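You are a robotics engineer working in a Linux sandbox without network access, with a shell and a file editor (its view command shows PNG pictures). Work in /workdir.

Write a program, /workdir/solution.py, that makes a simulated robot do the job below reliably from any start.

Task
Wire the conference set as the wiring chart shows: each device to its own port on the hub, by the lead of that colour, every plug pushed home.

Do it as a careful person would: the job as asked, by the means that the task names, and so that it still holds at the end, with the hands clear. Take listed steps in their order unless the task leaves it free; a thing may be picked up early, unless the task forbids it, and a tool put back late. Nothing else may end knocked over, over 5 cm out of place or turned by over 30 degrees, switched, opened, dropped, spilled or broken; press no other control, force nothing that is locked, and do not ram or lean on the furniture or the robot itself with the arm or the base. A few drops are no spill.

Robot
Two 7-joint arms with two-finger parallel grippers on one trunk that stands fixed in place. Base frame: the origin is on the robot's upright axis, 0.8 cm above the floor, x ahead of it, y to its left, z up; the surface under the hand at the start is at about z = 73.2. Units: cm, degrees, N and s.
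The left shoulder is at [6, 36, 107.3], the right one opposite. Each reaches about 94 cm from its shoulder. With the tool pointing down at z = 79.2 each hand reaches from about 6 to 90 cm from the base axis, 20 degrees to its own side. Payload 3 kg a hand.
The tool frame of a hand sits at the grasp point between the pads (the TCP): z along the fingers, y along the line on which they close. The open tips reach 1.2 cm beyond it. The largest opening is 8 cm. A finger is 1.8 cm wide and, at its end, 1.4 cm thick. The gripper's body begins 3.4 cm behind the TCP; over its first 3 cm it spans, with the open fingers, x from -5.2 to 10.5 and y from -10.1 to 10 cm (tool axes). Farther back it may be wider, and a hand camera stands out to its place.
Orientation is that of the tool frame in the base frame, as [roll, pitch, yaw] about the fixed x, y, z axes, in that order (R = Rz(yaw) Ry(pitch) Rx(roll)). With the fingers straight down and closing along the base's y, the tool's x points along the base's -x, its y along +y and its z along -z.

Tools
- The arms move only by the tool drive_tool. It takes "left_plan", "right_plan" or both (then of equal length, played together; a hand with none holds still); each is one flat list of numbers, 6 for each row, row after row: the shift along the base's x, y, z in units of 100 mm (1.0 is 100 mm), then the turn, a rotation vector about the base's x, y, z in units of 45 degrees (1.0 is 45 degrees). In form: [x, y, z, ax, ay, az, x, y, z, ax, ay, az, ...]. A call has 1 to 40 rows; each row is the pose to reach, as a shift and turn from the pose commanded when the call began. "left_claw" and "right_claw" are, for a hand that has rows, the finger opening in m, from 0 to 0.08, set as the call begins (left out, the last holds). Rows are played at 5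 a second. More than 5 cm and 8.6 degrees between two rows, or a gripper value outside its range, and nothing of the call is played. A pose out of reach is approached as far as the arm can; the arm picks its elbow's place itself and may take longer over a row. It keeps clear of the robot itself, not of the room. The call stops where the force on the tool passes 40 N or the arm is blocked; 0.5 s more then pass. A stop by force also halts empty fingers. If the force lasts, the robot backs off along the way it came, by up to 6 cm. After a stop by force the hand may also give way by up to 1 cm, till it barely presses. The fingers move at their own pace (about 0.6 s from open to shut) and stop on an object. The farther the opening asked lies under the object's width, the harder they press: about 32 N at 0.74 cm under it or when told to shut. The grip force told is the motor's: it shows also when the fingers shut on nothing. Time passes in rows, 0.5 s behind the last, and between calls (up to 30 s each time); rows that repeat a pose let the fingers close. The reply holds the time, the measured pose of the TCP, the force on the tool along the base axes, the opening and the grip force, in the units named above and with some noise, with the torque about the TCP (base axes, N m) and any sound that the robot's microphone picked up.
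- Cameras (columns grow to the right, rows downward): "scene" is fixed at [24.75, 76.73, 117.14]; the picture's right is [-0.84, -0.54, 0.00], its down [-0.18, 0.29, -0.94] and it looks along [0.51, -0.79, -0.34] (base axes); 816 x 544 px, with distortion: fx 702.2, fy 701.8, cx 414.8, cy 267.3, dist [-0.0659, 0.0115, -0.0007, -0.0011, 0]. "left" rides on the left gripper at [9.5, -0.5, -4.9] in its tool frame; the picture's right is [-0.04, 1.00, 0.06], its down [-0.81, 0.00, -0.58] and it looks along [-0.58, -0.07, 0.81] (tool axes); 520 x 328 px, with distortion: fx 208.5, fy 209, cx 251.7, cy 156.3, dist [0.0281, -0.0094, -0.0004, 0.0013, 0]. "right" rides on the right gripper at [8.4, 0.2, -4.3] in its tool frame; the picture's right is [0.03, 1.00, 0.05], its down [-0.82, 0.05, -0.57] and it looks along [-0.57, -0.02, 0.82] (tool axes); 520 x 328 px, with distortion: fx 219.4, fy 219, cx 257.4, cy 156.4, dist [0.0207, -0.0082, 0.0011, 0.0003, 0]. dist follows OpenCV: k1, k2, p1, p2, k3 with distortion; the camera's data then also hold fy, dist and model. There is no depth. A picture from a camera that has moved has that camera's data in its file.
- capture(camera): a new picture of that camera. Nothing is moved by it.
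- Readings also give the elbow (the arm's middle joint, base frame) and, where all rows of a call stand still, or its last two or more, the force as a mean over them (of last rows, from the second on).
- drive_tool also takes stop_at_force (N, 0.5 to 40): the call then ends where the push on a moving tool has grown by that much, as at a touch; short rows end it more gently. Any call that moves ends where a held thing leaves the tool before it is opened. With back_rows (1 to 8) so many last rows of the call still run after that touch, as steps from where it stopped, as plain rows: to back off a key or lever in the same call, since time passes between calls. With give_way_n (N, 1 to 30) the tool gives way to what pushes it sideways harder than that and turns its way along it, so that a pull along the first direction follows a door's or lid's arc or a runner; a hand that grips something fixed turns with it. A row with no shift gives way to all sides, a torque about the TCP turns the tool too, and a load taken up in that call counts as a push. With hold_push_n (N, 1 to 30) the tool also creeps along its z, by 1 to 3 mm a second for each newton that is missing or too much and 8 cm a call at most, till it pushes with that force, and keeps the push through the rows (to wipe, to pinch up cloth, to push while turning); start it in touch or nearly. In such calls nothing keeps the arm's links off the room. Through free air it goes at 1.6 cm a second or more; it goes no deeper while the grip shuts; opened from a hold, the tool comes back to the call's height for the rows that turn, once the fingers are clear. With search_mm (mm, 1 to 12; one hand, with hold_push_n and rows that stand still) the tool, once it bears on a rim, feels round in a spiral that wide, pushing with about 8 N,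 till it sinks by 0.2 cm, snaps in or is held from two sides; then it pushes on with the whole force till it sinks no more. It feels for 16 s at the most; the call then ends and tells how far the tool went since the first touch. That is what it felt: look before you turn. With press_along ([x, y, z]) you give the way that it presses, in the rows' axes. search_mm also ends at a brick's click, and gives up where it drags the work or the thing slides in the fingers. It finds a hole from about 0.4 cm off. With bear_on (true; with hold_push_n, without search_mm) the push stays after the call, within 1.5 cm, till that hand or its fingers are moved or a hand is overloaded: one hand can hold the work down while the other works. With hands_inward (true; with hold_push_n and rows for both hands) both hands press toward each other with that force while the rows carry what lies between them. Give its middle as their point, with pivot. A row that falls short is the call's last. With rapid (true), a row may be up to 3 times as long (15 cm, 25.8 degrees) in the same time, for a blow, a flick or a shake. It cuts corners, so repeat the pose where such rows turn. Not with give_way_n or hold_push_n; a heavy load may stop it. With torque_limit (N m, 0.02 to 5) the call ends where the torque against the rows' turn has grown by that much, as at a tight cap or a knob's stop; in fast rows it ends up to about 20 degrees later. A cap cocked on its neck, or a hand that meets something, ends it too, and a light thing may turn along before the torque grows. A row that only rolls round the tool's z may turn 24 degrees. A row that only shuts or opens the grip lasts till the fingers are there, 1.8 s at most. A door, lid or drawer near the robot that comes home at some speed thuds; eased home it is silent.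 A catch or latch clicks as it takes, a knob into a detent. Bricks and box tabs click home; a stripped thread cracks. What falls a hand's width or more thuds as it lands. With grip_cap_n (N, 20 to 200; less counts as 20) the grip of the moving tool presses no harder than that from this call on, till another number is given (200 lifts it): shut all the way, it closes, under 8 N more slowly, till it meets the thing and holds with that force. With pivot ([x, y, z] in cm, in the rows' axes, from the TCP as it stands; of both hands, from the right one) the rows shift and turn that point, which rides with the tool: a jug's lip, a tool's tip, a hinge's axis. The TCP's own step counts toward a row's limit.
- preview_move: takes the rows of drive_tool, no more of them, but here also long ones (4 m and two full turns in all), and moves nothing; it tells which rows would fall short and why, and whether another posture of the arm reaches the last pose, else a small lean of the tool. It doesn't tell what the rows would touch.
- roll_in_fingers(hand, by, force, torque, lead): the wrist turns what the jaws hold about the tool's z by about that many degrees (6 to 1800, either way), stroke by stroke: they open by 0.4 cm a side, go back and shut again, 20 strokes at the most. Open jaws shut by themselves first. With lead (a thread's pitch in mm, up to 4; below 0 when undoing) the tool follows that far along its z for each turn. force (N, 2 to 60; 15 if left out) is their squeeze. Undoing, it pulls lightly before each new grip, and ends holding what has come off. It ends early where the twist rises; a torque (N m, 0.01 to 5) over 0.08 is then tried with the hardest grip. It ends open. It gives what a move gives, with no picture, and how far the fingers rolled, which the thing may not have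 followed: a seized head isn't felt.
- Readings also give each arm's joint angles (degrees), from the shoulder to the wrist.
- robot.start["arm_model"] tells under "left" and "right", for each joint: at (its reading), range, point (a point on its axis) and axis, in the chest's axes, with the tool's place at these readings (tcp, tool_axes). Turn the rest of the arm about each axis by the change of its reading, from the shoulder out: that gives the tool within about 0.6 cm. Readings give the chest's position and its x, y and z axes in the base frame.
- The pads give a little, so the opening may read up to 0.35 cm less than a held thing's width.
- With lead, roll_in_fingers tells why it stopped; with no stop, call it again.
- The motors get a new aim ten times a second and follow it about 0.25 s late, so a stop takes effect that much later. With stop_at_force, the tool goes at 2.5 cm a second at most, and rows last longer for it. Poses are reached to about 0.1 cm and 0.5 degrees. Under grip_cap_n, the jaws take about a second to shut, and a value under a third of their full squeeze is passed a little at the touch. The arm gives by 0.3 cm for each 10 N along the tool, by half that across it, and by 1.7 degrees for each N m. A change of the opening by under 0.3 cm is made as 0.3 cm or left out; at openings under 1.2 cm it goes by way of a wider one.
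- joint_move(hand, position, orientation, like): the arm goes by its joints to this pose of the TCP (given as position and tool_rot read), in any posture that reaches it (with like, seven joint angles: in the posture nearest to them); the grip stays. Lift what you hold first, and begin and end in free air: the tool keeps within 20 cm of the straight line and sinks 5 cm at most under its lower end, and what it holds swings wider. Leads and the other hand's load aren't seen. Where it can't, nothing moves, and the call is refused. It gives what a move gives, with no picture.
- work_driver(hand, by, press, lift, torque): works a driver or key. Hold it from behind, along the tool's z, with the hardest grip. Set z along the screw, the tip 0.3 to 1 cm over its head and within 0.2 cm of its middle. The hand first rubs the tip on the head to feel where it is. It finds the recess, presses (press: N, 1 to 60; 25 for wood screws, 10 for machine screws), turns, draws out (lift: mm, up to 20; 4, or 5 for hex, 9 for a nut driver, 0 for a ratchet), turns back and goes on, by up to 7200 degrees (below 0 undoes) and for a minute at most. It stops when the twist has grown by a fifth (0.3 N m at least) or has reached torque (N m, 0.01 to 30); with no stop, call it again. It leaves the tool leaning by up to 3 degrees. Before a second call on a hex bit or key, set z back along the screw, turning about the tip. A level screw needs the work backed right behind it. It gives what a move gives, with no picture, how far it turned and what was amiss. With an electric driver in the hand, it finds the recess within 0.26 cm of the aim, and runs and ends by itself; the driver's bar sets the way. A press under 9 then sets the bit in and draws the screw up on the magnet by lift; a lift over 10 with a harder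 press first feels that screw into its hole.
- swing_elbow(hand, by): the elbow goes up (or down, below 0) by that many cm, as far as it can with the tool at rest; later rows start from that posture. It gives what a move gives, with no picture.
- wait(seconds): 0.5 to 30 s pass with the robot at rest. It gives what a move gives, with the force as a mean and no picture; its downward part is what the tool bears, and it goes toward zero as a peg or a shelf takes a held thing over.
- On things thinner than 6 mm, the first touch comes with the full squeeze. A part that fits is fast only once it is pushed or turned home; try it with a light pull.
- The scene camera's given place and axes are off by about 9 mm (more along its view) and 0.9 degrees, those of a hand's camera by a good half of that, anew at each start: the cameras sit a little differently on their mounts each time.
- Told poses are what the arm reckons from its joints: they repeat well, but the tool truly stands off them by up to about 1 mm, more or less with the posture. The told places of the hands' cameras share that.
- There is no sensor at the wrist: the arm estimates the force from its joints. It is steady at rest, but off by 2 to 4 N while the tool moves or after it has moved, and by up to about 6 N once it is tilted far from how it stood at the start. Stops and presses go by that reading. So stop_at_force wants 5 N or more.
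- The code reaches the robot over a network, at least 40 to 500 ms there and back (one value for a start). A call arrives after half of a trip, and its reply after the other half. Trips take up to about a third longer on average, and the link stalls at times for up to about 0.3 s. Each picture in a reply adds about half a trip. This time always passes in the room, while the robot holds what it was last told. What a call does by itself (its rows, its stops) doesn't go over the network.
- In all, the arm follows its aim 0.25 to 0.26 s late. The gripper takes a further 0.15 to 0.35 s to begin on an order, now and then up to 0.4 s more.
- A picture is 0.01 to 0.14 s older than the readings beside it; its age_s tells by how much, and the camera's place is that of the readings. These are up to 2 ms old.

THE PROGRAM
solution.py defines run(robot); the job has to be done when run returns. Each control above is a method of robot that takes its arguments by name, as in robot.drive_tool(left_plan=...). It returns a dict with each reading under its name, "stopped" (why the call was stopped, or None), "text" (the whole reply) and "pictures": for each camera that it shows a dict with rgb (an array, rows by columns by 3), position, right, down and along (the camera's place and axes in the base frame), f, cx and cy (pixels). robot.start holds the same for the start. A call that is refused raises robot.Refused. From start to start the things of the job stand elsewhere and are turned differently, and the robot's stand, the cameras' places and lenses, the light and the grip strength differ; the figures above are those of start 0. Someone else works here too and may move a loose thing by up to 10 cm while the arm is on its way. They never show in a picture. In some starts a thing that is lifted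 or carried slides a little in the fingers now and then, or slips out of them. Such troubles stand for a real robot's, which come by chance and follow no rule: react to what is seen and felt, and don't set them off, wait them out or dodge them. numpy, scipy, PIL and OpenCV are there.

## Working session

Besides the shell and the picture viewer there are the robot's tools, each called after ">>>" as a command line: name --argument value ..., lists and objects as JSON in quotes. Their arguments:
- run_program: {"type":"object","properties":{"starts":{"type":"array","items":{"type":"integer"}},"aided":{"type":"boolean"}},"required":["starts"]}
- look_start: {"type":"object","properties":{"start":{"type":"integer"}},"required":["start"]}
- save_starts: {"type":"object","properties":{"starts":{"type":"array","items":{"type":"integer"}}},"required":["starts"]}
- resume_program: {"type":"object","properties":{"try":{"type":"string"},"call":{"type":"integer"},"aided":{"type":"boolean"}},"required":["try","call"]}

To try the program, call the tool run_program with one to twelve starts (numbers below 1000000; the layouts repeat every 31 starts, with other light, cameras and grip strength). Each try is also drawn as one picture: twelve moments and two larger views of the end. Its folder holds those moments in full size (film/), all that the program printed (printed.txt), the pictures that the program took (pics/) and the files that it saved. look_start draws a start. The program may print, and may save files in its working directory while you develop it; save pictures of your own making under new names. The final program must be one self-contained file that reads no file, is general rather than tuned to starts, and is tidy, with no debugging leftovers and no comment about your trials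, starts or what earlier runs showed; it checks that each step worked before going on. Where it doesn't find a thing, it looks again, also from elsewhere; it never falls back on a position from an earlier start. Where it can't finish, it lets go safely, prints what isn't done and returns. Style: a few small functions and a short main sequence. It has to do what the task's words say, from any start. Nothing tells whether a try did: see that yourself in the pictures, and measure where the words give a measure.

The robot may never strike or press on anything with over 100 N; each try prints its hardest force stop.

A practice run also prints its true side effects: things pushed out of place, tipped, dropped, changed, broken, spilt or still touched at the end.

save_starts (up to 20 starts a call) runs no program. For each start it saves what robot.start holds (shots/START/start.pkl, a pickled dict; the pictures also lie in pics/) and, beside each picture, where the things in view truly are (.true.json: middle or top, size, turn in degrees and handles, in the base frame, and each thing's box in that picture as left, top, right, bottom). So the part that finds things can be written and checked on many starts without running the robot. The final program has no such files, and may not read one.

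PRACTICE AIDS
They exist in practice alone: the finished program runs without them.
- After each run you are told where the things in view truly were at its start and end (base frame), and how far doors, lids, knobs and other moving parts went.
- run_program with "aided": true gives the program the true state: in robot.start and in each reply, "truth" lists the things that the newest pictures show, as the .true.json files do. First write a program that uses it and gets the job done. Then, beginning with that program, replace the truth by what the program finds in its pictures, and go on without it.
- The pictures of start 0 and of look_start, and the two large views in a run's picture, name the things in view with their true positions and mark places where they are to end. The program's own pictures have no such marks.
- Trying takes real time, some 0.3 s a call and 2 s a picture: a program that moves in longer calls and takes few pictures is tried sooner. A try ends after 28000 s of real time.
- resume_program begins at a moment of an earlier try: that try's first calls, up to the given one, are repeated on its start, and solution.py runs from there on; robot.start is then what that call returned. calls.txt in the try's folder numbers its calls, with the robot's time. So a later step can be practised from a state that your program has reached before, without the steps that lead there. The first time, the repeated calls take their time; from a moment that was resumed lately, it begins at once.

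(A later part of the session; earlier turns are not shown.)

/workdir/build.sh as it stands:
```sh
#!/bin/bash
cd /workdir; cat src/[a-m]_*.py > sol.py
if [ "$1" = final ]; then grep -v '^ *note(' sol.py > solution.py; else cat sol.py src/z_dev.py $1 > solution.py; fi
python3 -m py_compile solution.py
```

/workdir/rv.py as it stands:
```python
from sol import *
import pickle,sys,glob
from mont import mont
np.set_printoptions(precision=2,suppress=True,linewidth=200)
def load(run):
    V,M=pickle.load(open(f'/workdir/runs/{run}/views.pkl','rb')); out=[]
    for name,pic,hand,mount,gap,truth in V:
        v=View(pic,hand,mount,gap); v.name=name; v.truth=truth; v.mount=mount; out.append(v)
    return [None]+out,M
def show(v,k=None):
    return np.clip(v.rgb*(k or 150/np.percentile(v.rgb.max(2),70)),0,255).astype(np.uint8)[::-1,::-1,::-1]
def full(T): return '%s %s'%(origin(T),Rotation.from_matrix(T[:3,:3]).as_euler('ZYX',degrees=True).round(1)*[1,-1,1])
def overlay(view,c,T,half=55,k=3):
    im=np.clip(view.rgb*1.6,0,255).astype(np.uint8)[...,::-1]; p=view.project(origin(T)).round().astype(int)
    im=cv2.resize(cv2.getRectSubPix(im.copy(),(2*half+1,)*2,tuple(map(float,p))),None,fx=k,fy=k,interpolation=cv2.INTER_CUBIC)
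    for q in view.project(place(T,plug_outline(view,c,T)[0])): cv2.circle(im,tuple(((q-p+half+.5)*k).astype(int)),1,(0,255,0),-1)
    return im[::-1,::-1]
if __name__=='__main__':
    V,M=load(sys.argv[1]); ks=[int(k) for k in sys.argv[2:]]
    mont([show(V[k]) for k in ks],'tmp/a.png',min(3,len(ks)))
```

```bash
cd /workdir; cat src/h_insert.py src/i_main.py src/z_dev.py; cat x9b.py; cat sm.sh ins.sh tr.sh
```

```text
# ---------------------------------------------------------------- plugging in

SLIDE = 0.45  # how far the fingers may slide along a plug: they must not come to bear on the socket's plate


def sight_port(rig, hand, colour, name, held, lean):
    """Check what the hand holds and measure the port once more, looking past the side of the fingers."""
    slack = own_side(colour) * (1 if name == "hub" else -1)
    stations = [rig.seat(colour, name) @ pose((-back, slack * aside, rise), 0, lean)
                for back, aside, rise in ((3.2, 6.8, 3.1), (4, 9, 4), (3.2, -6.5, 3.6))]
    for station in (station for station in stations if rig.has_room(station, 2)):
        carry(rig, hand, station)
        view = hand.look()
        if shown_colour(view, view.hand @ held) != colour:
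            raise Setback(f"the {colour} plug is not in the hand")
        frame, match = refine_box([view], name, rig.boxes[name], [colour])
        note("port", name, frame, match)
        note("held", colour, view.hand @ held)
        if match > 0.8 and norm(origin(frame) - origin(rig.boxes[name])) < 0.6:
            rig.boxes[name] = frame
            return
    rig.doubted.add(name)
    raise Setback(f"the {name} box is not where it was")


def push_home(hand, home, ahead, tip):
    """Feel for the socket and push until the plug snaps in; `home` is where the TCP will then be."""
    hand.snapped = False
    hand.press(ahead, 18, home + SLIDE * ahead)
    note("press", hand.short_of(home, ahead), hand.reading("wrist_force"), hand.snapped)
    if not hand.snapped and hand.short_of(home, ahead) > tip - 0.3:
        hand.drive(np.zeros((5, 6)), hold_push_n=22, search_mm=4, press_along=ahead.tolist())
        note("search", origin(hand.pose) - home, hand.snapped)
    if hand.short_of(home, ahead) < tip - 0.3:
        hand.press(ahead, 31, home + SLIDE * ahead)
    note("home", origin(hand.pose) - home, hand.load(ahead), hand.snapped)
    hand.unload(ahead)
    return hand.snapped


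def free_jam(hand, home, ahead, width):
    """Grip a plug that sticks in its socket anew, raise its sagging end and push again.

    The box goes back to the rail first. One of the pushes is on the plug's back, where the fingers cannot slide.
    """
    hand.press(ahead, 14, home + SLIDE * ahead)
    hand.unload(ahead)
    across = np.cross(UP, ahead)
    home = home - hand.short_of(home, across) * across
    for back, gap, rise in ((0.6, 0, 0.15), (0.5, 0, 0.45), (3.55, 0.7, 0), (0.4, 0, 0.6)):
        if hand.snapped:
            break
        hand.set_gap(width + 0.8)
        hand.nudge(home - back * ahead - 0.15 * UP - origin(hand.pose), 0.4, guard=10)
        hand.set_gap(gap)
        if hand.gap < 0.55:
            raise Setback("a plug fell out of its socket")
        hand.nudge(rise * UP, 0.1, guard=10)
        hand.press(ahead, 31, home + (-1.1 if gap else SLIDE) * ahead)
        note("thumb", back, origin(hand.pose) - home, hand.reading("wrist_force"), hand.gap, hand.snapped)
        hand.unload(ahead)
        if gap:
            hand.nudge(-0.4 * ahead, 0.3)
    return hand.snapped


def withdraw(hand, ahead, tip, force):
    """Take the plug back from its port; False if it sticks against this force or drags the box along."""
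    if hand.nudge(-(tip + 0.7) * ahead, 0.15, guard=force) or hand.nudge(-0.7 * UP, 0.1, guard=6):
        return False
    hand.move(raised(hand.pose, 2.5) @ shift(-1.5))
    return True


def plug_in(rig, hand, colour, name, plug):
    lead, spare = LEADS[colour], hand.spare_reach(rig.seat(colour, name) @ pose((0, 0, 1), 0, LEAN))
    lean = LEAN + np.clip(4 * (2 - spare), 0, 10)
    held = take(rig, hand, colour, plug_grip(rig, colour, plug, FIRM_GRIP + (lean - LEAN) / 100, lean))
    sight_port(rig, hand, colour, name, held, lean + 2)
    seat = rig.seat(colour, name)
    home, ahead = origin(seat @ inv(held)), seat[:3, 0]
    hand.move(raised(seat @ shift(-3) @ inv(held), 2), seat @ shift(-lead.tip - 1.2) @ inv(held))
    hand.move(seat @ shift(-lead.tip - 0.3) @ inv(held), pace=0.3)
    if not push_home(hand, home, ahead, lead.tip):
        if withdraw(hand, ahead, lead.tip, 10):
            rig.doubted.add(name)
            raise Setback(f"the {colour} plug missed its socket in the {name} box")
        rig.plugged[colour, name] = False
        if not free_jam(hand, home, ahead, lead.width) and withdraw(hand, ahead, lead.tip, 30):
            del rig.plugged[colour, name]
            raise Setback(f"the {colour} plug jammed in the {name} box")
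    rig.plugged[colour, name] = hand.snapped
    let_go(hand)

# ---------------------------------------------------------------- the job

def recover(rig):
    """Put back what a hand still holds, lift the hands, and forget what may have changed."""
    rig.survey = None
    for hand in rig.hands:
        if hand.taken_at is not None:
            if hand.gap > 0.15 and rig.on_desk(hand.pose)[2] > 3.2:
                with suppress(Setback):
                    lay_down(rig, hand, hand.taken_at)
            with suppress(Setback):
                let_go(hand)


def rescue(rig):
    """Bring back a loose lead that hangs over the table's edge, before it slides off; tells whether there was one."""
    chart = survey(rig)
    for colour in LEADS:
        if len(chart.loose[colour]) < rig.free_plugs(colour) == 2 and len(chart.brink(colour)):
            if not chart.loose[colour] or not hoist(rig, colour, lambda head, tail: 0.25 * abs(head[0] + tail[0] - 22)):
                haul_in(rig, colour)
            return True
    return False


def repeat(rig, step, *details, tries=6):
    """Call a step until it reports that its work is done; tells whether it came to that."""
    for _ in range(tries):
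        try:
            while rig.doubted:
                back_box(rig, rig.doubted.pop())
            if step(rig, *details):
                return True
        except Setback as setback:
            print(f"setback: {setback}")
            note("SETBACK", setback)
            rig.patience -= 1
            if not rig.patience:
                raise
            recover(rig)
    return False


def outward(colour, y):
    """How far this place on the desk is from the lead's port on the hub, toward its device."""
    return own_side(colour) * (y - BOXES["hub"].ports[colour])


def clear_side(rig, colour):
    """Take other loose leads off this lead's side of the table, sparing those that are wired soon."""
    def cost(head, tail):
        return look_up(nuisance, np.linspace(head, tail, 35)).sum() + 0.01 * abs(head[1])

    if rescue(rig):
        return False
    chart, side = survey(rig), outward(colour, GRID[..., 1]) > -6
    waiting = [other for other in LEADS if other != colour and rig.free_plugs(other) == 2]
    for other in waiting:
        nuisance = 0.6 * side
        for weight, third in zip((1, 0.1), [third for third in waiting if third != other]):
            nuisance += weight * np.maximum(0, 1 - distances(chart.masks[third]) / 6)
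        if area(chart.masks[other] & side) > 0.35 * area(chart.masks[other]) and hoist(rig, other, cost):
            return False
    return True


def port_hands(rig, colour, name):
    """The hands that reach this port, the better one first."""
    home = rig.seat(colour, name) @ pose((0, 0, 1), 0, LEAN + 2)
    hands = sorted(rig.hands, key=lambda hand: -hand.spare_reach(home))
    return hands if hands[1].spare_reach(home) > 1.5 else hands[:1]


def serving_hand(rig, colour, name, plug):
    """A hand that can take this plug firmly and bring it to the port, if any can."""
    firm = [grip for grip in body_grips(rig, colour, plug) if grip.height == FIRM_GRIP]
    hands = [hand for grip in firm for hand in port_hands(rig, colour, name) if hand.spare_reach(grip.frame) > 0]
    return hands[0] if hands else None


def free_ends(rig, colour):
    """The lead's loose plugs, the one that is nearer to its port on the hub first."""
    return sorted(survey(rig).loose[colour], key=lambda plug: abs(outward(colour, rig.on_desk(plug)[1])))


def lay_out(rig, colour):
    """Stretch a loose lead out in front of its two ports, with both plugs free to be taken."""
    def cost(head, tail):
        aside = outward(colour, (head[1] + tail[1]) / 2) - SPAN / 2
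        return 0.25 * (abs(head[0] - 7) + abs(tail[0] - 9) + abs(aside)) + 1.5 * max(0, tail[0] - 12)

    if rescue(rig):
        return False
    ends = free_ends(rig, colour)
    if sum(grip.height == FIRM_GRIP for plug in ends for grip in body_grips(rig, colour, plug)) == 2:
        x, y, _ = rig.on_desk(ends[1])
        if 3.5 < x < 13 and 25 < outward(colour, y) < 48 and norm(origin(ends[1] - ends[0])) > SPAN - 8:
            return True
    return not hoist(rig, colour, cost)


def connect(rig, colour, name):
    """Plug one end of a lead in, or else lay it where a hand that serves the port can take it."""
    if (colour, name) in rig.plugged:
        return True
    if not free_ends(rig, colour):
        haul_in(rig, colour)
        return False
    plug = free_ends(rig, colour)[0 if name == "hub" else -1]
    if hand := serving_hand(rig, colour, name, plug):
        plug_in(rig, hand, colour, name, plug)
        return True
    fetch(rig, colour, plug, port_hands(rig, colour, name))
    return False


def wire(rig, colour):
    if rig.free_plugs(colour) == 2:
        repeat(rig, clear_side, colour)
        repeat(rig, lay_out, colour)
    if repeat(rig, connect, colour, "hub"):
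        repeat(rig, connect, colour, LEADS[colour].device)


def report(rig):
    for name, box in BOXES.items():
        for colour in box.ports:
            if not rig.plugged.get((colour, name)):
                state = "pushed home in" if (colour, name) in rig.plugged else "plugged into"
                print(f"not done: the {colour} lead is not {state} the {name} box")


def run(robot):
    rig = Rig(robot)
    try:
        locate_everything(rig)
        for name in ("power", "network", "hub", "speaker", "camera"):
            repeat(rig, back_box, name, tries=3)
        for _ in range(2):
            for colour in LEADS:
                wire(rig, colour)
            survey(rig)
    except Setback as setback:
        print(f"given up: {setback}")
        recover(rig)
    for hand in rig.hands:
        with suppress(Setback):
            hand.rest()
    report(rig)

# ======== dev
import pickle as _pk, time as _time, traceback as _tb
np.set_printoptions(precision=2,suppress=True,linewidth=200)
DEV={'log':open('log.txt','w') if __name__!='sol' else None,'truth':{}, 'plugs':[], 'views':[], 'rig':None,'n':0,'t0':_time.time()}
def _fmt(a):
    if isinstance(a,np.ndarray) and a.shape==(4,4):
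        e=Rotation.from_matrix(a[:3,:3]).as_euler('ZYX',degrees=True)*[1,-1,1]
        return '<%.2f %.2f %.2f|%.1f %.1f %.1f>'%(*origin(a),*e)
    if isinstance(a,(float,np.floating)): return '%.2f'%a
    return str(a)
def note(*a):
    a=list(a); rig=DEV['rig']
    if a[0] in('box','port'):
        T=a[2]; a[2]=inv(rig.desk)@T
        if a[1] in DEV['truth']: a+=['ERR',inv(DEV['truth'][a[1]])@T]
    if a[0] in('hover','held'):
        T=a[2]; a[2]=inv(rig.desk)@T if a[0]=='hover' else ''
        P=[pose(t['centre'],t['yaw']+90,t['tilt']-90)@shift((1-LEADS[a[1]].tip)/2) for t in DEV['plugs'] if a[1] in t['name']]
        if P: a+=['ERR',min((inv(G)@T for G in P),key=lambda E:norm(origin(E)))]
    print('%4.0f #%d'%(rig.reply['time'],len(DEV['views'])),*map(_fmt,a),file=DEV['log'],flush=True)
_look=Hand.look
def look(self):
    r=self.rig.robot.capture(camera=self.name); picture=r['pictures'][self.name]
    DEV['plugs']=[t for t in r.get('truth',[]) if 'plug' in t['name']]
    for t in r.get('truth',[]):
        for n in BOXES:
            if n in t['name'] and 'yaw' in t: DEV['truth'][n]=pose((*t['centre'][:2],t['foot_top_z'][0]),t['yaw']+90)@shift(-5.5)
    v=View(picture, told_pose(picture) @ inv(self.told_mount), self.mount, self.gap)
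    DEV['views'].append((self.name,picture,v.hand,self.mount,v.gap,r.get('truth'))); return v
Hand.look=look
_ri=Rig.__init__
def ri(self,robot): _ri(self,robot); DEV['rig']=self
Rig.__init__=ri
_dr=Hand.drive
def dr(self,rows,gap=None,guard=None,**k):
    r=_dr(self,rows,gap,guard,**k); t=self.rig.reply['text']
    h=[l for l in t.split('\n') if 'heard' in l and 'snap' not in l]
    _R=self.rig.desk[:3,:3]; _who='<'.join([f.name for f in _tb.extract_stack()[-2:-6:-1]])
    print('%.1f #%d'%(self.rig.reply['time'],len(DEV['views'])),self.name[0],_who,'cmd',rows[-1][:3]@_R,_fmt(inv(self.rig.desk)@self.pose),'F',(self.reading('wrist_force')@_R).round(),'T',(self.reading('torque')@_R).round(1),'g',self.gap,'SNAP'*('snap' in t),self.rig.reply['stopped'] or '',file=DEV.setdefault('tr',open('trace.txt','a')),flush=True)
    J=self.reading('joint angles'); w=abs(J[0])>100
    DEV[self.name]=w
    h+=[l[l.find('('):] for l in t.split('\n') if 'out of reach' in l]
    if h and not r and 'heard' not in h[0]:
        if self.rig.reply['time']-DEV.get('last',-99)<15: return r
        DEV['last']=self.rig.reply['time']
    if h or (r and guard is None and not k) or (r and 'leave' in str(self.rig.reply['stopped'])): note('EVENT',h,self.rig.reply['stopped'],inv(self.rig.desk)@self.pose)
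    return r
Hand.drive=dr
_si=Survey.__init__
def si(self,views,desk,solids):
    _si(self,views,desk,solids); DEV['n']+=1
    im=np.zeros(GRID.shape,np.uint8)
    for k,v in enumerate(views):
        rgb=v.sample(v.rgb,self.points); m=self.source==k
        im[m]=np.clip(rgb*170/np.median(rgb[m&~self.hidden].max(1)),0,255)[m][:,::-1] if (m&~self.hidden).any() else 0
    im[self.hidden]=90
    for c,m in self.masks.items(): im[m]={'red':(0,0,255),'black':(0,0,0),'yellow':(0,255,255),'blue':(255,60,0)}[c]
    cv2.imwrite('map%02d.png'%DEV['n'],im[::-1,::-1]); note('map',DEV['n'])
    DEV.setdefault('maps',[]).append((len(DEV['views']),len(views),desk.copy(),dict(DEV['rig'].boxes),set(DEV['rig'].plugged)))
Survey.__init__=si
def dev_run(f):
    def run(robot):
        try: f(robot)
        except BaseException: print(_tb.format_exc()[-400:])
        finally:
            _pk.dump((DEV['views'],DEV.get('maps')),open('views.pkl','wb'))
    return run
if 'run' in globals(): run=dev_run(run)
import os
def run(robot):
    global EARLY
    rig=Rig(robot); f=open('j.txt','w')
    share=int(__import__('re').search(r'start(\d+)',os.getcwd()).group(1))//31
    EARLY=[0,.35][share]
    def twist(c):
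        h=rig.hands[c[1]=='right']; a=pose(c[2][:3],c[2][3]); return abs(h.coordinates(a)[3]-h.easy_yaw(a))
    C=[]
    for c in CASES:
        if abs(c[2][3]-c[3][3])>60 and twist(c)>125 and not any(norm(np.r_[c[2][:2],c[3][:2]]-np.r_[o[2][:2],o[3][:2]])<9 and abs(c[2][3]-o[2][3])<12 for o in C): C.append(c)
    for name,h,a,b,d,short in C:
        hand=rig.hands[h=='right']; rig.desk=pose((*d[:2],75),d[3])
        a,b=[pose((*q[:2],76.5),q[3],14) for q in (a,b)]
        R=[x for x in hoist_route(rig,hand,a,b)]
        print('CASE',name,h,short,file=f)
        try:
            hand.travel(rig.desk@pose((10,11*hand.side,22),0,-10),gap=3)
            hand.travel(R[0]); print(' tw %.0f sp %.1f'%(abs(hand.coordinates(a)[3]-hand.easy_yaw(a)),min(map(hand.spare_reach,R))),file=f)
            hand.drive(np.zeros((15,6)))
            for k in range(-21,len(R),22):
                hand.move(*R[max(0,k):k+22],pace=2); print('  ',hand.coordinates(hand.pose).round(),hand.reading('joint angles').round(),(hand.reading('elbow')-hand.shoulder).round(),file=f)
        except Setback as e: print('  SHORT',e,file=f)
    f.close()
#!/bin/bash
# short log: sm.sh run [from to]
awk -v a=${2:-0} -v b=${3:-99999} '$1>=a && $1<=b' runs/$1/log.txt | grep -Ev " (seated|map|box|push|${SKIP:-XXX}) " | python3 -c "
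import sys,re
for l in sys.stdin:
    l=l.strip(); w=l.split(); t=w[2] if len(w)>2 else ''
    if t=='hover':
        m=re.findall(r'<(.*?)>',l); e=re.split(r'[ |]',m[1]) if len(m)>1 else ['']*6; p=re.split(r'[ |]',m[0])
        print('   %s hov p%s m%s E(%s %s %s p%s)'%(w[1],p[4],l.split('>')[1].split()[0],e[0],e[1],e[2],e[4]),end=''); continue
    if t=='grip': print(' gap',w[3],end=''); continue
    if t=='port': print(' port',w[3],end=''); continue
    if t in('press','home','search','thumb','stuck'): print(' '+re.sub(r' +',' ',' '.join(w[2:4] if t=='press' else w[2:])).replace('False','F').replace('True','T'),end=''); continue
    l=re.sub(r'\(the readings.*one|; the commanded pose.*one|\(1 is at the shoulder\)','',l)
    if t in('hoist','fetch'): l=re.sub(r'<(\S+) (\S+) \S+\|(\S+) .*?>',lambda m:'[%.0f %.0f] %.0f'%tuple(map(float,m.groups())),l)
    print('\n'+re.sub(r'\[ +','[',re.sub(r' +',' ',l))[:${W:-175}],end='')
print()"
for r in runs/$1*; do echo $r; grep -E "INJECT|port |press|search|home|stuck|thumb|EVENT|SETBACK" $r/log.txt | sed -E 's/port (\w+).*/\1/; s/^ *[0-9]+ #[0-9]+ //; s/ +/ /g; s/False/F/; s/True/T/; s/\(the readings.*//; s/; the commanded.*//' | tr '\n' ' ' | sed 's/INJECT/\n/g'; echo; done
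sed -E 's/ +/ /g; s/\(the readings.*//; s/<_x.*cmd/ /; s/nudge<//; s/stopped in row//; s/\(\w+ hand\): the force on the tool//; s/#[0-9]+ //; s/\. / /g; s/\.\]/]/g' $1/trace.txt | cut -c1-${W:-170}
```

```bash
cd /workdir; ls -lt *.py tmp/*.py | head -12; grep -l INJECT *.py tmp/*.py; wc -c x1[0-2].py
```

```text
-rw-r--r-- 1 agent agent 68097 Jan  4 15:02 solution.py
-rw-r--r-- 1 agent agent 64216 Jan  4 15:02 sol.py
-rw-r--r-- 1 agent agent   899 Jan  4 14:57 x12.py
-rw-r--r-- 1 agent agent   779 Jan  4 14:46 k9.py
-rw-r--r-- 1 agent agent  1149 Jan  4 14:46 k8.py
-rw-r--r-- 1 agent agent  1300 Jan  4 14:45 k7.py
-rw-r--r-- 1 agent agent  1194 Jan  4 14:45 k6.py
-rw-r--r-- 1 agent agent   716 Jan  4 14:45 pv.py
-rw-r--r-- 1 agent agent  1292 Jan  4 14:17 x11.py
-rw-r--r-- 1 agent agent   558 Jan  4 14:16 k5.py
-rw-r--r-- 1 agent agent  1277 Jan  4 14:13 k4.py
-rw-r--r-- 1 agent agent  1492 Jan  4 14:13 k3.py
k6.py
x10.py
 827 x10.py
1292 x11.py
 899 x12.py
3018 total
```

```bash
cd /workdir; cat x10.py; echo ------; cat x11.py; echo -----; cat x12.py; cat chk.py ed.py
```

```text
# injected pitch errors at insertions
_take=take; _pi=plug_in; INJ={'on':False,'rng':np.random.default_rng(int(__import__('re').search(r'start(\d+)',__import__('os').getcwd()).group(1))),'done':set()}
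_cl=close_look
def close_look(rig,hand,colour,grip):
    g=_cl(rig,hand,colour,grip)
    if not INJ['on']: return g
    e=INJ['rng'].choice([-8,-9,-10]); p=angles(g.plug)[1]+e+1.5
    note('INJECT',e)
    return plug_grip(rig,colour,lying(rig.desk,colour,g.plug,p,0),g.height,angles(g.frame)[1]+e)
def plug_in(rig,hand,colour,name,plug):
    INJ['on']=(colour,name) not in INJ['done']; INJ['done'].add((colour,name))
    try: _pi(rig,hand,colour,name,plug)
    finally: INJ['on']=False
for _c in ('blue','red'): pass
_w=wire
def wire(rig,colour):
    if colour in('black',): _w(rig,colour)
def report(rig): print(rig.plugged)
------
def _state(rig,hand,colour,name,tag=''):
    v=hand.look(); B=DEV['truth'].get(name)
    if B is None:
        for t in rig.robot.capture(camera='scene')['truth']:
            if name in t['name']: B=DEV['truth'][name]=pose((*t['centre'][:2],t['foot_top_z'][0]),t['yaw']+90)@shift(-5.5)
    t=min((t for t in DEV['plugs'] if colour in t['name']),key=lambda t:norm(t['centre']-origin(hand.pose)))
    P=pose(t['centre'],t['yaw']+90,t['tilt']-90)@shift((1-LEADS[colour].tip)/2)
    S=B@shift(-1.5,BOXES[name].ports[colour],3.4) if B is not None else np.eye(4)
    print(tag,'plug in seat',_fmt(inv(S)@P),'tip',place(inv(S)@P,(1.5+LEADS[colour].tip,0,0)),'in hand',_fmt(inv(hand.pose)@P),'size',t.get('size'),hand.gap)
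def _x(robot):
    robot.start['pictures']={n:robot.capture(camera=n)['pictures'][n] for n in SIDES}
    rig=Rig(robot); hand=min(rig.hands,key=lambda h:h.gap); colour,name=CASE(robot.start['time']); lead=LEADS[colour]
    ahead=pose((0,0,0),heading(hand.pose))[:3,0]; home=origin(hand.pose)+(lead.tip+.3)*ahead
    rig.desk=pose(home,heading(hand.pose)); _state(rig,hand,colour,name)
    ok=push_home(hand, home, ahead, lead.tip); _state(rig,hand,colour,name,ok)
CASE=lambda t:('yellow','hub') if t<1000 else ('yellow','network') if t<1100 else ('red','hub')
run=dev_run(_x)
-----
def _x(robot):
    robot.start['pictures']={n:dict(position=[0,0,0],right=[1,0,0],down=[0,1,0],along=[0,0,1]) for n in SIDES}
    rig=Rig(robot); hand=rig.hands[0]
    lead=LEADS['black']; ahead=pose((0,0,0),13)[:3,0]; home=np.array([69.84,46.75,77.84]); rig.desk=pose(home,13)
    hand.press(ahead, 31, (home - origin(hand.pose)) @ ahead + 1.5); hand.unload(ahead)
    withdraw(hand, ahead, lead.tip, 10); hand.press(ahead,12,3); hand.unload(ahead)
    for tag,x,gap,far in (('A face only',-.2,1.6,1),('B plug only',-1.2,0,-.2),('C both',-.05,0,1)):
        for y,z in ((-.4,-.1),(-.3,-.2),(-.2,-.35),(-.4,0)):
            hand.set_gap(2); hand.nudge(place(rig.desk,(x,y,z))-origin(hand.pose),.4); hand.set_gap(gap)
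            note(tag); hand.press(ahead,33,far-x); note('end',inv(rig.desk)@hand.pose,hand.load(ahead),hand.gap,hand.snapped); hand.unload(ahead); hand.snapped=False
run=dev_run(_x)
from rv import *
for run in sys.argv[1:]:
    run=run.strip('/').split('/')[-1]
    V,M=pickle.load(open(f'runs/{run}/views.pkl','rb')); B={};P={};B0={}
    for k,v in enumerate(V):
        for t in v[5] or []:
            for n in BOXES:
                if n in t['name'] and 'yaw' in t:
                    B[n]=pose((*t['centre'][:2],t['foot_top_z'][0]),t['yaw']+90)@shift(-5.5); B0.setdefault(n,B[n])
    T=[t for v in V[-4:] for t in v[5] or [] if 'plug' in t['name']]
    out=run[4:]+':'
    for n,b in BOXES.items():
        for c,y in b.ports.items():
            S=B[n]@shift(-1.5,y,3.4)
            E=[inv(S)@pose(t['centre'],t['yaw']+90,t['tilt']-90) for t in T if c in t['name']]
            e=min(E,key=lambda E:norm(origin(E))) if E else None
            out+=' %s%s '%(c[:3],n[0].upper())+('%.2f'%(origin(e)[0]+(1-LEADS[c].tip)/2) if e is not None and norm(origin(e))<2 else 'NONE')
    out+=' | '+' '.join('%.1f/%d'%(norm(origin(B[n]@shift(5.5)-B0[n]@shift(5.5))),heading(inv(B0[n])@B[n])) for n in BOXES)
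    print(out)
def sub(f,a,b):
    s=open('src/'+f).read(); assert s.count(a)==1,(f,a,s.count(a)); open('src/'+f,'w').write(s.replace(a,b))
def between(f,a,b,new):
    s=open('src/'+f).read(); i=s.index(a); j=s.index(b,i) if b else len(s); open('src/'+f,'w').write(s[:i]+new+s[j:])
```

```bash
cd /workdir; ./build.sh; df -h . | tail -1
```

```text
/dev/vda        252G   15G   67G  18% /
```

>>> run_program --starts '[148,146,153,150]' --aided true

```text
start 148: the program ran to its end; ended at 1372 s after 743 calls; force stops 0; side effects: none; picture: runs/055_start148/film.png
truly, at the start (base frame, cm): yellow lead middle [74.4, -8.5, 74.0]; yellow plug middle [69.1, 8.5, 74.4], turned 11.0 degrees; yellow plug middle [75.7, -26.2, 74.4], turned -169.0 degrees; black lead middle [56.8, 23.1, 74.0]; black plug middle [54.3, 40.6, 74.3], turned 1.0 degrees; black plug middle [55.1, 5.6, 74.3], turned -179.0 degrees; red lead middle [66.3, 32.6, 74.0]; red plug middle [64.0, 50.1, 74.3], turned 1.0 degrees; red plug middle [64.5, 15.2, 74.3], turned -179.0 degrees; blue lead middle [65.9, -14.8, 74.0]; blue plug middle [61.4, 2.2, 74.3], turned 8.0 degrees; blue plug middle [66.3, -32.4, 74.3], turned -172.0 degrees; camera stand middle [86.3, -20.1, 80.9], turned -82.0 degrees; speakerphone middle [84.4, -6.7, 76.7], turned -82.0 degrees; power unit middle [74.3, 47.1, 76.8], turned -84.0 degrees
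truly, at the end (base frame, cm): yellow lead middle [64.4, 22.5, 75.2]; yellow plug middle [74.4, 14.7, 77.1], turned -85.0 degrees; yellow plug middle [71.9, 32.4, 77.1], turned -82.0 degrees; black lead middle [64.6, 32.3, 75.4]; black plug middle [69.7, 46.4, 77.1], turned -82.0 degrees; black plug middle [73.4, 20.0, 77.1], turned -83.0 degrees; red lead middle [70.1, -9.6, 75.5]; red plug middle [75.8, 4.0, 77.1], turned -82.0 degrees; red plug middle [79.4, -21.0, 77.1], turned -82.0 degrees; blue lead middle [67.1, -0.5, 75.2]; blue plug middle [75.1, 9.3, 77.1], turned -82.0 degrees; blue plug middle [77.4, -7.7, 77.1], turned -82.0 degrees; power unit middle [76.7, 47.4, 76.8], turned -82.0 degrees; network box middle [78.7, 33.4, 76.8], turned -82.0 degrees; camera stand middle [86.4, -20.0, 80.9], turned -82.0 degrees

start 146: the program ran to its end; ended at 1525 s after 831 calls; force stops 0; side effects: none; picture: runs/055_start146/film.png
truly, at the start (base frame, cm): yellow lead middle [72.6, -14.2, 74.9]; yellow plug middle [69.0, 3.3, 75.3], turned 5.0 degrees; yellow plug middle [72.0, -31.9, 75.3], turned -175.0 degrees; black lead middle [57.2, 20.7, 74.9]; black plug middle [54.0, 38.0, 75.2], turned 4.0 degrees; black plug middle [56.3, 3.2, 75.2], turned -176.0 degrees; red lead middle [68.0, 28.8, 74.9]; red plug middle [64.6, 46.0, 75.2], turned 4.0 degrees; red plug middle [67.2, 11.2, 75.2], turned -176.0 degrees; blue lead middle [66.5, -15.7, 74.9]; blue plug middle [62.3, 1.4, 75.2], turned 7.0 degrees; blue plug middle [66.4, -33.3, 75.2], turned -173.0 degrees; speakerphone middle [85.8, -10.0, 77.6], turned -85.0 degrees; camera stand middle [85.7, -24.8, 81.8], turned -113.0 degrees; network box middle [82.3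, 30.3, 77.7], turned -85.0 degrees; power unit middle [79.3, 43.5, 77.7], turned -100.0 degrees
truly, at the end (base frame, cm): yellow lead middle [67.4, 20.5, 76.1]; yellow plug middle [77.1, 11.9, 78.0], turned -86.0 degrees; yellow plug middle [75.5, 29.7, 78.0], turned -85.0 degrees; black lead middle [67.9, 29.4, 76.3]; black plug middle [74.2, 42.8, 78.0], turned -85.0 degrees; black plug middle [76.3, 17.2, 78.0], turned -86.0 degrees; red lead middle [70.4, -10.2, 76.3]; red plug middle [77.7, 1.0, 78.0], turned -84.0 degrees; red plug middle [79.2, -22.2, 77.9], turned -113.0 degrees; blue lead middle [68.9, -3.0, 76.1]; blue plug middle [77.4, 6.4, 78.0], turned -85.0 degrees; blue plug middle [78.8, -10.6, 78.0], turned -85.0 degrees; power unit middle [81.2, 43.4, 77.7], turned -85.0 degrees; camera stand middle [85.7, -24.9, 81.8], turned -112.0 degrees; network box middle [82.4, 30.3, 77.7], turned -85.0 degrees

start 153: the program ran to its end; ended at 1634 s after 849 calls; force stops 0; side effects: none; picture: runs/055_start153/film.png
truly, at the start (base frame, cm): yellow lead middle [60.1, -20.5, 74.1]; yellow plug middle [68.0, -4.2, 74.5], turned -14.0 degrees; yellow plug middle [59.7, -38.5, 74.5], turned 166.0 degrees; black lead middle [67.6, 23.0, 74.1]; black plug middle [60.6, 39.1, 74.4], turned 17.0 degrees; black plug middle [70.6, 5.6, 74.4], turned -163.0 degrees; red lead middle [75.9, 30.9, 74.3]; red plug middle [84.1, 45.7, 74.4], turned -17.0 degrees; red plug middle [73.7, 12.4, 74.4], turned 163.0 degrees; blue lead middle [73.3, -29.1, 74.1]; blue plug middle [67.9, -12.5, 74.4], turned 12.0 degrees; blue plug middle [74.9, -46.7, 74.4], turned -166.0 degrees; speakerphone middle [84.1, -17.4, 76.8], turned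 -90.0 degrees; camera stand middle [83.7, -32.5, 81.0], turned -100.0 degrees; conference hub middle [84.5, 2.3, 77.1], turned -90.0 degrees
truly, at the end (base frame, cm): yellow lead middle [70.1, 15.4, 75.8]; yellow plug middle [77.8, 5.0, 77.2], turned -90.0 degrees; yellow plug middle [77.9, 22.7, 77.2], turned -91.0 degrees; black lead middle [70.4, 23.0, 75.0]; black plug middle [77.6, 10.5, 77.2], turned -93.0 degrees; black plug middle [77.8, 35.7, 77.2], turned -89.0 degrees; red lead middle [69.9, -17.4, 75.4]; red plug middle [77.1, -32.7, 77.1], turned -97.0 degrees; red plug middle [77.4, -5.7, 77.2], turned -90.0 degrees; blue lead middle [68.8, -9.0, 75.2]; blue plug middle [77.4, -17.3, 77.2], turned -92.0 degrees; blue plug middle [77.5, -0.5, 77.2], turned -86.0 degrees; camera stand middle [84.3, -33.1, 81.0], turned -92.0 degrees; power unit middle [84.9, 35.7, 76.9], turned -90.0 degrees; network box middle [84.8, 22.7, 76.9], turned -90.0 degrees

start 150: the program ran to its end; ended at 1656 s after 808 calls; force stops 1, the hardest at 40 N; side effects: none; picture: runs/055_start150/film.png
truly, at the start (base frame, cm): yellow lead middle [68.2, -29.9, 73.7]; yellow plug middle [71.6, -12.4, 74.1], turned -18.0 degrees; yellow plug middle [60.8, -46.0, 74.1], turned 162.0 degrees; black lead middle [67.6, 8.6, 73.7]; black plug middle [65.6, 26.1, 74.1], turned 0.0 degrees; black plug middle [65.5, -8.8, 74.1], turned 180.0 degrees; red lead middle [80.2, 17.2, 73.7]; red plug middle [81.5, 34.8, 74.0], turned -9.0 degrees; red plug middle [76.1, 0.3, 74.0], turned 171.0 degrees; blue lead middle [57.6, -25.2, 73.7]; blue plug middle [60.0, -7.7, 74.0], turned -14.0 degrees; blue plug middle [51.2, -41.5, 74.0], turned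 166.0 degrees
truly, at the end (base frame, cm): yellow lead middle [71.5, 6.8, 75.0]; yellow plug middle [78.5, -3.2, 76.9], turned -102.0 degrees; yellow plug middle [81.8, 13.1, 76.9], turned -101.0 degrees; black lead middle [74.8, 16.2, 75.2]; black plug middle [84.7, 27.2, 76.8], turned -101.0 degrees; black plug middle [79.3, 2.1, 76.8], turned -103.0 degrees; red lead middle [66.3, -24.8, 75.1]; red plug middle [71.0, -38.7, 76.9], turned -102.0 degrees; red plug middle [76.1, -13.9, 76.8], turned -99.0 degrees; blue lead middle [66.4, -15.1, 74.9]; blue plug middle [77.2, -8.5, 76.8], turned -102.0 degrees; blue plug middle [73.8, -25.3, 76.8], turned -102.0 degrees; camera stand middle [77.9, -40.1, 80.7], turned -102.0 degrees; speakerphone middle [80.7, -26.8, 76.5], turned -102.0 degrees; power unit middle [91.6, 25.8, 76.6], turned -102.0 degrees
```

```bash
cd /workdir; python3 chk.py runs/055_*; bash ins.sh 055; for r in runs/055_*; do cat $r/printed.txt; grep -h " held " $r/log.txt | sed 's/.*held//' ; done
```

```text
start146: blaH -0.22 yelH -0.03 bluH -0.01 redH -0.18 yelN -0.08 blaP -0.03 bluS -0.08 redC 0.01 | 2.6/9 0.1/0 1.9/14 0.1/0 0.1/1
start148: blaH -0.25 yelH -0.14 bluH -0.00 redH -0.05 yelN -0.02 blaP -0.07 bluS -0.12 redC -0.02 | 1.3/-2 0.1/0 2.4/1 0.1/0 0.1/0
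start150: blaH -0.24 yelH -0.07 bluH -0.04 redH 0.01 yelN -0.19 blaP -0.04 bluS -0.01 redC 0.01 | 1.2/0 0.7/2 1.7/5 0.9/-1 1.4/-4
start153: blaH 0.00 yelH 0.05 bluH -0.05 redH -0.15 yelN -0.05 blaP -0.10 bluS -0.05 redC -0.16 | 0.1/0 1.2/2 3.0/-1 0.4/0 0.8/7
runs/055_start146
hub press -0.10 [-13.2 -0.6 0.1] T home [ 0.1 -0.03 -0.05] 13.20 T power press -0.01 [-11.9 -0.5 0.2] T home [ 0.01 0.01 -0.03] 11.90 T hub press 0.07 [-11.6 -1. -2.1] T home [-0.07 -0.06 -0.05] 11.64 T network press 0.62 [-19.6 -0.4 2. ] F home [-0.38 -0.05 -0.07] 33.11 F thumb 0.60 [-0.17 -0.07 -0.08] [-16.9 0.3 1.6] 1.42 T hub press 0.37 [-20.9 1.1 2.6] F home [-0.03 -0.02 -0.01] 16.70 T speaker press -0.13 [-9.7 0.2 1.6] T home [ 0.13 0.04 -0.02] 9.65 T hub press 0.14 [-11.1 -1.8 0.4] T home [-0.14 -0.05 0. ] 11.21 T camera press 0.01 [-11.2 2.9 1.4] T home [ 0.01 0.03 -0. ] 11.45 T 
runs/055_start148
hub press 0.22 [-15.1 -1.1 1.5] T home [-0.22 -0.02 0.01] 15.11 T power press 0.07 [-11.3 -2.2 -0.3] T home [-0.06 -0.09 -0.01] 11.50 T hub press 0.19 [-14.7 -1.8 0.2] T home [-0.19 -0.01 0. ] 14.81 T network press 0.00 [-9.5 -2.2 0.6] T home [ 0.01 -0.07 0.01] 9.71 T hub press -0.04 [-11. -1.2 1.1] T home [ 0.06 -0.1 -0.01] 11.06 T speaker press 0.16 [-14.3 -2.6 0. ] T home [-0.16 -0.01 0.03] 14.52 T hub press -0.20 [-9.2 -0.9 1.5] T home [0.19 0.06 0.04] 9.24 T camera press 0.13 [-9.3 -0.8 -0.8] T home [-0.13 0. 0.02] 9.32 T 
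runs/055_start150
EVENT [] stopped in row 2 (right hand): the force on the tool passed its limit at 40 N  hub press 0.03 [-11.3 0. -0.2] T home [-0.05 -0.08 -0.14] 11.07 T power press -0.14 [-12. 1.1 0.6] T home [ 0.12 -0.08 0.1 ] 11.98 T hub press -0.00 [-11.4 2.4 -0.1] T home [-0. -0.03 -0.09] 11.65 T network press 0.14 [-8.7 0.5 0.7] T home [-0.14 0.01 -0.02] 8.63 T hub press -0.02 [-10.3 1.3 1.2] T home [ 0.02 0.01 -0.02] 10.35 T speaker press -0.02 [-6.7 0.5 -2.7] T home [ 0.02 0. -0.04] 6.67 T hub press 0.16 [-8.8 1.1 1. ] T home [-0.15 0.02 0.03] 8.84 T camera press -0.10 [-10.4 3. 0.7] T home [0.12 0.07 0. ] 10.79 T 
runs/055_start153
hub press 0.05 [-9.4 0. 0.9] T home [-0.05 0. 0.04] 9.40 T power press -0.00 [-13.3 0.5 -0.1] T home [ 0. 0.06 -0.08] 13.30 T hub press 0.14 [-12.3 1.5 2.5] T home [-0.14 -0.01 0.05] 12.31 T network press -0.06 [-12.2 1.8 2.5] T home [ 0.06 -0.01 0. ] 12.22 T hub press -0.17 [-15.4 -2.5 1.2] T home [ 0.17 0.03 -0.06] 15.38 T speaker press -0.14 [-12.5 -0.5 1.1] T home [0.14 0.01 0. ] 12.50 T hub press -0.13 [-13.2 -1. -0.4] T home [ 0.13 0.03 -0.11] 13.19 T camera press 0.33 [-20.3 1.3 1.1] F home [ 0.23 -0.71 -0.17] 31.16 F thumb 0.60 [-0.43 -0.13 -0.14] [-20.6 -3. -0.2] 1.63 T 
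 black  ERR <0.25 0.07 0.07|-0.0 -1.5 -0.0>
 black  ERR <0.12 0.04 -0.00|0.1 -1.4 0.2>
 yellow  ERR <0.04 0.09 -0.04|1.0 -0.3 -0.1>
 yellow  ERR <-0.03 -0.01 0.03|-0.8 -1.3 -0.3>
 blue  ERR <0.05 0.04 0.06|0.0 -1.2 -0.4>
 blue  ERR <-0.01 0.07 -0.07|-0.2 -1.4 -0.1>
 red  ERR <-0.07 0.01 -0.08|-0.1 0.7 -0.1>
 red  ERR <-0.02 -0.07 0.05|-0.1 -5.3 0.2>
 black  ERR <-0.10 0.04 0.13|-0.2 -0.7 0.3>
 black  ERR <-0.04 -0.01 0.10|-0.6 -1.5 -0.4>
 yellow  ERR <-0.04 -0.01 0.02|0.1 0.7 0.3>
 yellow  ERR <0.11 0.07 0.13|0.2 -1.3 -0.4>
 blue  ERR <0.05 0.05 0.13|-0.1 -1.2 -0.3>
 blue  ERR <-0.12 -0.01 0.14|0.7 -1.6 0.2>
 red  ERR <0.13 0.01 0.06|0.1 0.8 0.1>
 red  ERR <-0.09 0.01 0.09|0.5 -1.1 -0.0>
 black  ERR <0.09 -0.08 -0.01|0.4 -0.9 -0.1>
 black  ERR <0.15 -0.04 0.05|-0.4 -1.3 0.2>
 yellow  ERR <-0.05 -0.05 -0.07|0.6 -1.4 0.1>
 yellow  ERR <-0.04 -0.08 0.05|-1.1 -1.7 0.2>
 blue  ERR <0.04 0.02 -0.08|-0.3 -1.5 -0.2>
 blue  ERR <0.04 -0.01 -0.03|0.2 -1.4 0.1>
 red  ERR <-0.00 0.06 -0.03|-0.3 -1.6 0.1>
 red  ERR <0.01 -0.03 -0.09|0.2 0.4 0.2>
 black  ERR <-0.08 0.08 -0.07|1.2 -1.3 0.1>
 black  ERR <-0.01 0.02 -0.15|-0.1 -1.5 -0.3>
 yellow  ERR <-0.10 0.02 -0.10|0.3 1.6 0.0>
 yellow  ERR <0.11 0.07 -0.15|-0.4 -1.6 -0.1>
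 blue  ERR <0.27 0.02 -0.12|-0.6 0.4 -0.1>
 blue  ERR <0.24 0.02 -0.06|0.1 -1.7 0.4>
 red  ERR <0.22 0.02 -0.08|-0.1 -1.5 -0.1>
 red  ERR <0.18 0.02 0.01|0.5 -5.3 0.3>
```

```bash
cd /workdir; grep -n -E "network|thumb|home|press" runs/055_start146/log.txt | sed -n 1,22p | cut -c1-200; t=$(grep thumb runs/055_start146/log.txt | awk '{print $1}'); W=200 bash tr.sh runs/055_start146 | awk -v t=$t '$1>t-50 && $1<t+5'
```

```text
7: 105 #24 box network <25.27 19.61 0.00|1.2 -0.0 0.0> 0.95 0.98 ERR <0.12 0.08 -0.02|1.2 -0.0 0.0>
11: 172 #30 box network <25.31 19.60 -0.03|0.5 -0.0 0.0> 0.96 0.98 ERR <0.15 0.07 -0.06|0.5 -0.0 0.0>
12: 187 #30 push network 25.11 [-17.1  -1.6  -1.5]
13: 196 #32 box network <25.22 19.59 0.04|2.4 -0.0 0.0> 0.95 0.97 ERR <-0.03 0.07 0.02|2.4 -0.0 0.0>
39: 521 #60 press -0.10 [-13.2  -0.6   0.1] True
40: 521 #60 home [ 0.1  -0.03 -0.05] 13.20 True
49: 586 #66 press -0.01 [-11.9  -0.5   0.2] True
50: 586 #66 home [ 0.01  0.01 -0.03] 11.90 True
74: 855 #89 press 0.07 [-11.6  -1.   -2.1] True
75: 855 #89 home [-0.07 -0.06 -0.05] 11.64 True
84: 953 #99 port network <25.18 19.55 0.02|-0.0 -0.0 0.0> 0.92 ERR <-0.08 0.03 0.00|-0.0 -0.0 0.0>
86: 967 #99 press 0.62 [-19.6  -0.4   2. ] False
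87: 972 #99 home [-0.38 -0.05 -0.07] 33.11 False
88:1010 #99 thumb 0.60 [-0.17 -0.07 -0.08] [-16.9   0.3   1.6] 1.42 True
105:1184 #115 press 0.37 [-20.9   1.1   2.6] False
106:1186 #115 home [-0.03 -0.02 -0.01] 16.70 True
113:1246 #121 press -0.13 [-9.7  0.2  1.6] True
114:1246 #121 home [ 0.13  0.04 -0.02] 9.65 True
131:1438 #137 press 0.14 [-11.1  -1.8   0.4] True
132:1438 #137 home [-0.14 -0.05  0.  ] 11.21 True
139:1499 #143 press 0.01 [-11.2   2.9   1.4] True
140:1499 #143 home [ 0.01  0.03 -0.  ] 11.45 True
960.1 l press<push_home<plug_in cmd [ 0.27 -0 0 ] <22.02 19.54 4.06|-0.4 15.3 0.4> F [-1 -1 -3] T [-0.1 -0 0.1] g 1.42 
961.4 l press<push_home<plug_in cmd [ 0.26 -0 0 ] <22.20 19.57 4.05|-0.3 15.2 0.3> F [-4 -1 -2] T [-0.1 -0 0.1] g 1.42 
962.6 l press<push_home<plug_in cmd [ 0.22 -0 0 ] <22.37 19.56 4.06|-0.2 15.3 0.1> F [-6 1 -2] T [-0.2 0 0.1] g 1.42 
963.7 l press<push_home<plug_in cmd [0.18 0 0 ] <22.37 19.55 4.07|-0.2 15.1 0.1> F [-12 1 -0] T [-0.2 -0 0.1] g 1.42 
964.7 l press<push_home<plug_in cmd [ 0.12 0.01 -0 ] <22.44 19.57 4.05|-0.2 15.0 0.1> F [-14 1 -0] T [-0.3 0.1 0.1] g 1.42 
965.8 l press<push_home<plug_in cmd [ 0.12 0.01 -0 ] <22.45 19.57 4.06|-0.2 15.0 0.1> F [-18 1 1] T [-0.3 0.1 0.1] g 1.42 
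966.8 l press<push_home<plug_in cmd [0.12 0.01 0 ] <22.49 19.57 4.06|-0.2 14.9 0.1> F [-20 1 2] T [-0.3 0.1 0.1] g 1.42 
967.8 l press<push_home<plug_in cmd [0.18 0.01 0.02] <22.58 19.55 4.06|-0.2 14.7 0.1> F [-23 1 3] T [0.1 0.2 0.2] g 1.42 
968.9 l press<push_home<plug_in cmd [0.13 0.01 0.02] <22.59 19.56 4.06|-0.2 14.6 0.1> F [-26 1 4] T [-0.3 0.2 0.1] g 1.42 
970.0 l press<push_home<plug_in cmd [0.12 0.01 0.04] <22.62 19.56 4.07|-0.3 14.4 0.2> F [-28 1 3] T [-0.3 0.2 0.1] g 1.42 
971.0 l press<push_home<plug_in cmd [0.12 0.01 0.02] <22.71 19.53 4.07|-0.3 14.3 0.2> F [-27 1 2] T [-0.2 0.3 0.3] g 1.42 
972.1 l press<push_home<plug_in cmd [0.12 0.01 0.02] <22.72 19.54 4.08|-0.3 14.2 0.2> F [-33 1 4] T [-0.2 0.3 0.2] g 1.42 
973.3 l unload<push_home<plug_in cmd [-0.51 0 0 ] <22.73 19.54 4.07|-0.3 14.4 0.2> F [-15 -0 -1] T [-0.2 0.4 0.2] g 1.42 
974.4 l unload<push_home<plug_in cmd [-0.23 -0 0 ] <22.73 19.54 4.07|-0.3 14.5 0.1> F [-8 -2 -2] T [-0 0.5 0.1] g 1.42 
977.9 l withdraw<plug_in<connect cmd [-2 0 0] <21.14 19.68 4.11|-0.1 15.1 0.1> F [ 4 0 -6] T [0 0.3 0.2] g 1.42 
979.8 l withdraw<plug_in<connect cmd [ 0 0 -0.7] <21.14 19.68 4.10|-0.1 15.4 0.1> F [ 3 2 -2] T [0.1 0.2 0.2] g 1.42  6  changed by as much as was asked; the commanded pose now lies on the row's line,
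981.1 l press<free_jam<plug_in cmd [0.26 0 0 ] <21.14 19.67 4.10|-0.1 15.2 0.1> F [-5 3 0] T [0.1 0.2 0.2] g 1.42 
982.1 l press<free_jam<plug_in cmd [0.13 0 0 ] <21.14 19.67 4.11|-0.1 15.2 0.1> F [-6 3 1] T [0.1 0.3 0.1] g 1.42 
983.2 l press<free_jam<plug_in cmd [0.12 0 0 ] <21.25 19.65 4.12|-0.1 15.1 0.1> F [-7 3 1] T [-0.2 0.2 0.2] g 1.42 
984.2 l press<free_jam<plug_in cmd [0.12 0.03 0.01] <21.37 19.59 4.10|-0.1 15.1 0.1> F [-9 2 2] T [0.1 0.3 0 ] g 1.42 
985.3 l press<free_jam<plug_in cmd [0.12 0.01 0.02] <21.55 19.58 4.09|-0.2 15.1 0.1> F [-8 2 2] T [-0.1 0.2 0.2] g 1.42 
986.3 l press<free_jam<plug_in cmd [0.12 0.02 0.01] <21.59 19.58 4.09|-0.2 15.1 0.1> F [-10 1 1] T [0 0.2 0.1] g 1.42 
987.4 l press<free_jam<plug_in cmd [0.12 0.01 0.01] <21.75 19.59 4.11|-0.3 15.1 0.1> F [-10 1 1] T [-0.2 0.1 -0.1] g 1.42 
988.4 l press<free_jam<plug_in cmd [0.12 0.01 0.01] <21.90 19.57 4.11|-0.3 15.0 0.1> F [-8 1 -1] T [0 0 0] g 1.42 
989.5 l press<free_jam<plug_in cmd [ 0.12 0.01 -0.01] <22.00 19.57 4.10|-0.3 15.0 0.1> F [-10 1 1] T [-0.2 0.1 0 ] g 1.42 
990.5 l press<free_jam<plug_in cmd [0.12 0.01 0.01] <22.16 19.60 4.09|-0.3 14.9 0.1> F [-8 1 -1] T [-0.2 -0 -0 ] g 1.42 
991.5 l press<free_jam<plug_in cmd [ 0.12 0.01 -0.01] <22.20 19.59 4.09|-0.3 15.0 0.1> F [-10 2 1] T [-0.2 -0 -0.1] g 1.42 
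992.6 l press<free_jam<plug_in cmd [0.12 0.02 0.01] <22.34 19.61 4.09|-0.4 15.0 0.1> F [-8 1 -1] T [-0.3 0.2 0.1] g 1.42 
993.6 l press<free_jam<plug_in cmd [ 0.12 0.01 -0.01] <22.48 19.61 4.10|-0.3 15.0 0.1> F [-10 1 1] T [-0 0.1 0 ] g 1.42 
994.7 l press<free_jam<plug_in cmd [0.12 0.01 0.01] <22.67 19.66 4.10|-0.4 15.0 0.1> F [-8 -0 -1] T [-0.3 0.1 0.2] g 1.42 
995.8 l press<free_jam<plug_in cmd [ 0.12 -0 -0.01] <22.72 19.66 4.10|-0.3 15.1 0.1> F [-11 0 2] T [0 0 0.2] g 1.42 
996.8 l press<free_jam<plug_in cmd [0.12 0 0.01] <22.70 19.65 4.12|-0.4 14.9 0.1> F [-14 -1 1] T [0.1 0.1 0.2] g 1.42 
997.8 l press<free_jam<plug_in cmd [ 0.12 -0.01 0.01] <22.73 19.61 4.13|-0.3 14.9 0.1> F [-15 -0 2] T [0.1 0.1 0.2] g 1.42 
999.1 l unload<free_jam<plug_in cmd [-0.24 0 0 ] <22.74 19.61 4.12|-0.4 15.0 0.1> F [-9 -0 -1] T [-0.2 0.1 0.3] g 1.42 
999.9 l unload<free_jam<plug_in cmd [-0.13 -0 0 ] <22.74 19.61 4.12|-0.4 15.0 0.1> F [-4 -1 -2] T [-0.1 0.1 0.2] g 1.42 
1001.7 l set_gap<free_jam<plug_in<connect cmd [0 0 0] <22.85 19.82 4.13|-0.1 15.4 0.1> F [-2 -0 -0] T [ 0 -0.2 0.2] g 2.32 
1002.7 l free_jam<plug_in<connect cmd [-0.34 -0.21 -0.13] <22.48 19.57 4.01|-0.1 15.5 0.1> F [-1 0 0] T [ 0.2 -0.1 0.1] g 2.32 
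1004.2 l set_gap<free_jam<plug_in<connect cmd [0 0 0] <22.55 19.55 4.02|-0.1 15.4 0.1> F [-1 -0 0] T [ 0.1 -0.1 0.1] g 1.42 
1005.2 l free_jam<plug_in<connect cmd [0 0 0.15] <22.55 19.55 4.03|-0.1 15.3 0.1> F [-0 -0 -2] T [ 0.1 -0.1 0.1] g 1.42 
1006.9 l press<free_jam<plug_in cmd [ 0.37 -0 0 ] <22.55 19.54 4.04|-0.0 15.1 0.1> F [-13 2 0] T [ 0.1 -0.1 0.2] g 1.42 
1008.4 l press<free_jam<plug_in cmd [0.28 0.02 0 ] <22.78 19.56 4.05|-0.1 15.0 0.1> F [-14 1 1] T [-0 -0 0.2] g 1.42 
1009.6 l press<free_jam<plug_in cmd [0.26 0 0 ] <22.94 19.55 4.07|-0.1 15.0 0.2> F [-17 2 2] T [0 0 0.1] g 1.42 SNAP 
1010.6 l unload<free_jam<plug_in cmd [-0.26 0 0 ] <22.94 19.56 4.06|-0.2 15.0 0.1> F [-9 0 -1] T [0 0 0.1] g 1.42 
1011.5 l unload<free_jam<plug_in cmd [-0.14 -0 0 ] <22.94 19.56 4.06|-0.2 15.1 0.1> F [-5 0 -2] T [-0 0.1 0.1] g 1.42 
1013.4 l set_gap<let_go<plug_in<connect cmd [0 0 0] <22.94 19.57 4.07|-0.2 15.1 0.1> F [-1 -0 -0] T [-0 -0.1 0.1] g 2.63 
1014.9 l move<let_go<plug_in<connect cmd [0 0 3] <23.09 19.60 7.19|-0.2 15.5 0.2> F [ 1 -0 -1] T [-0 0 0] g 2.63 
```

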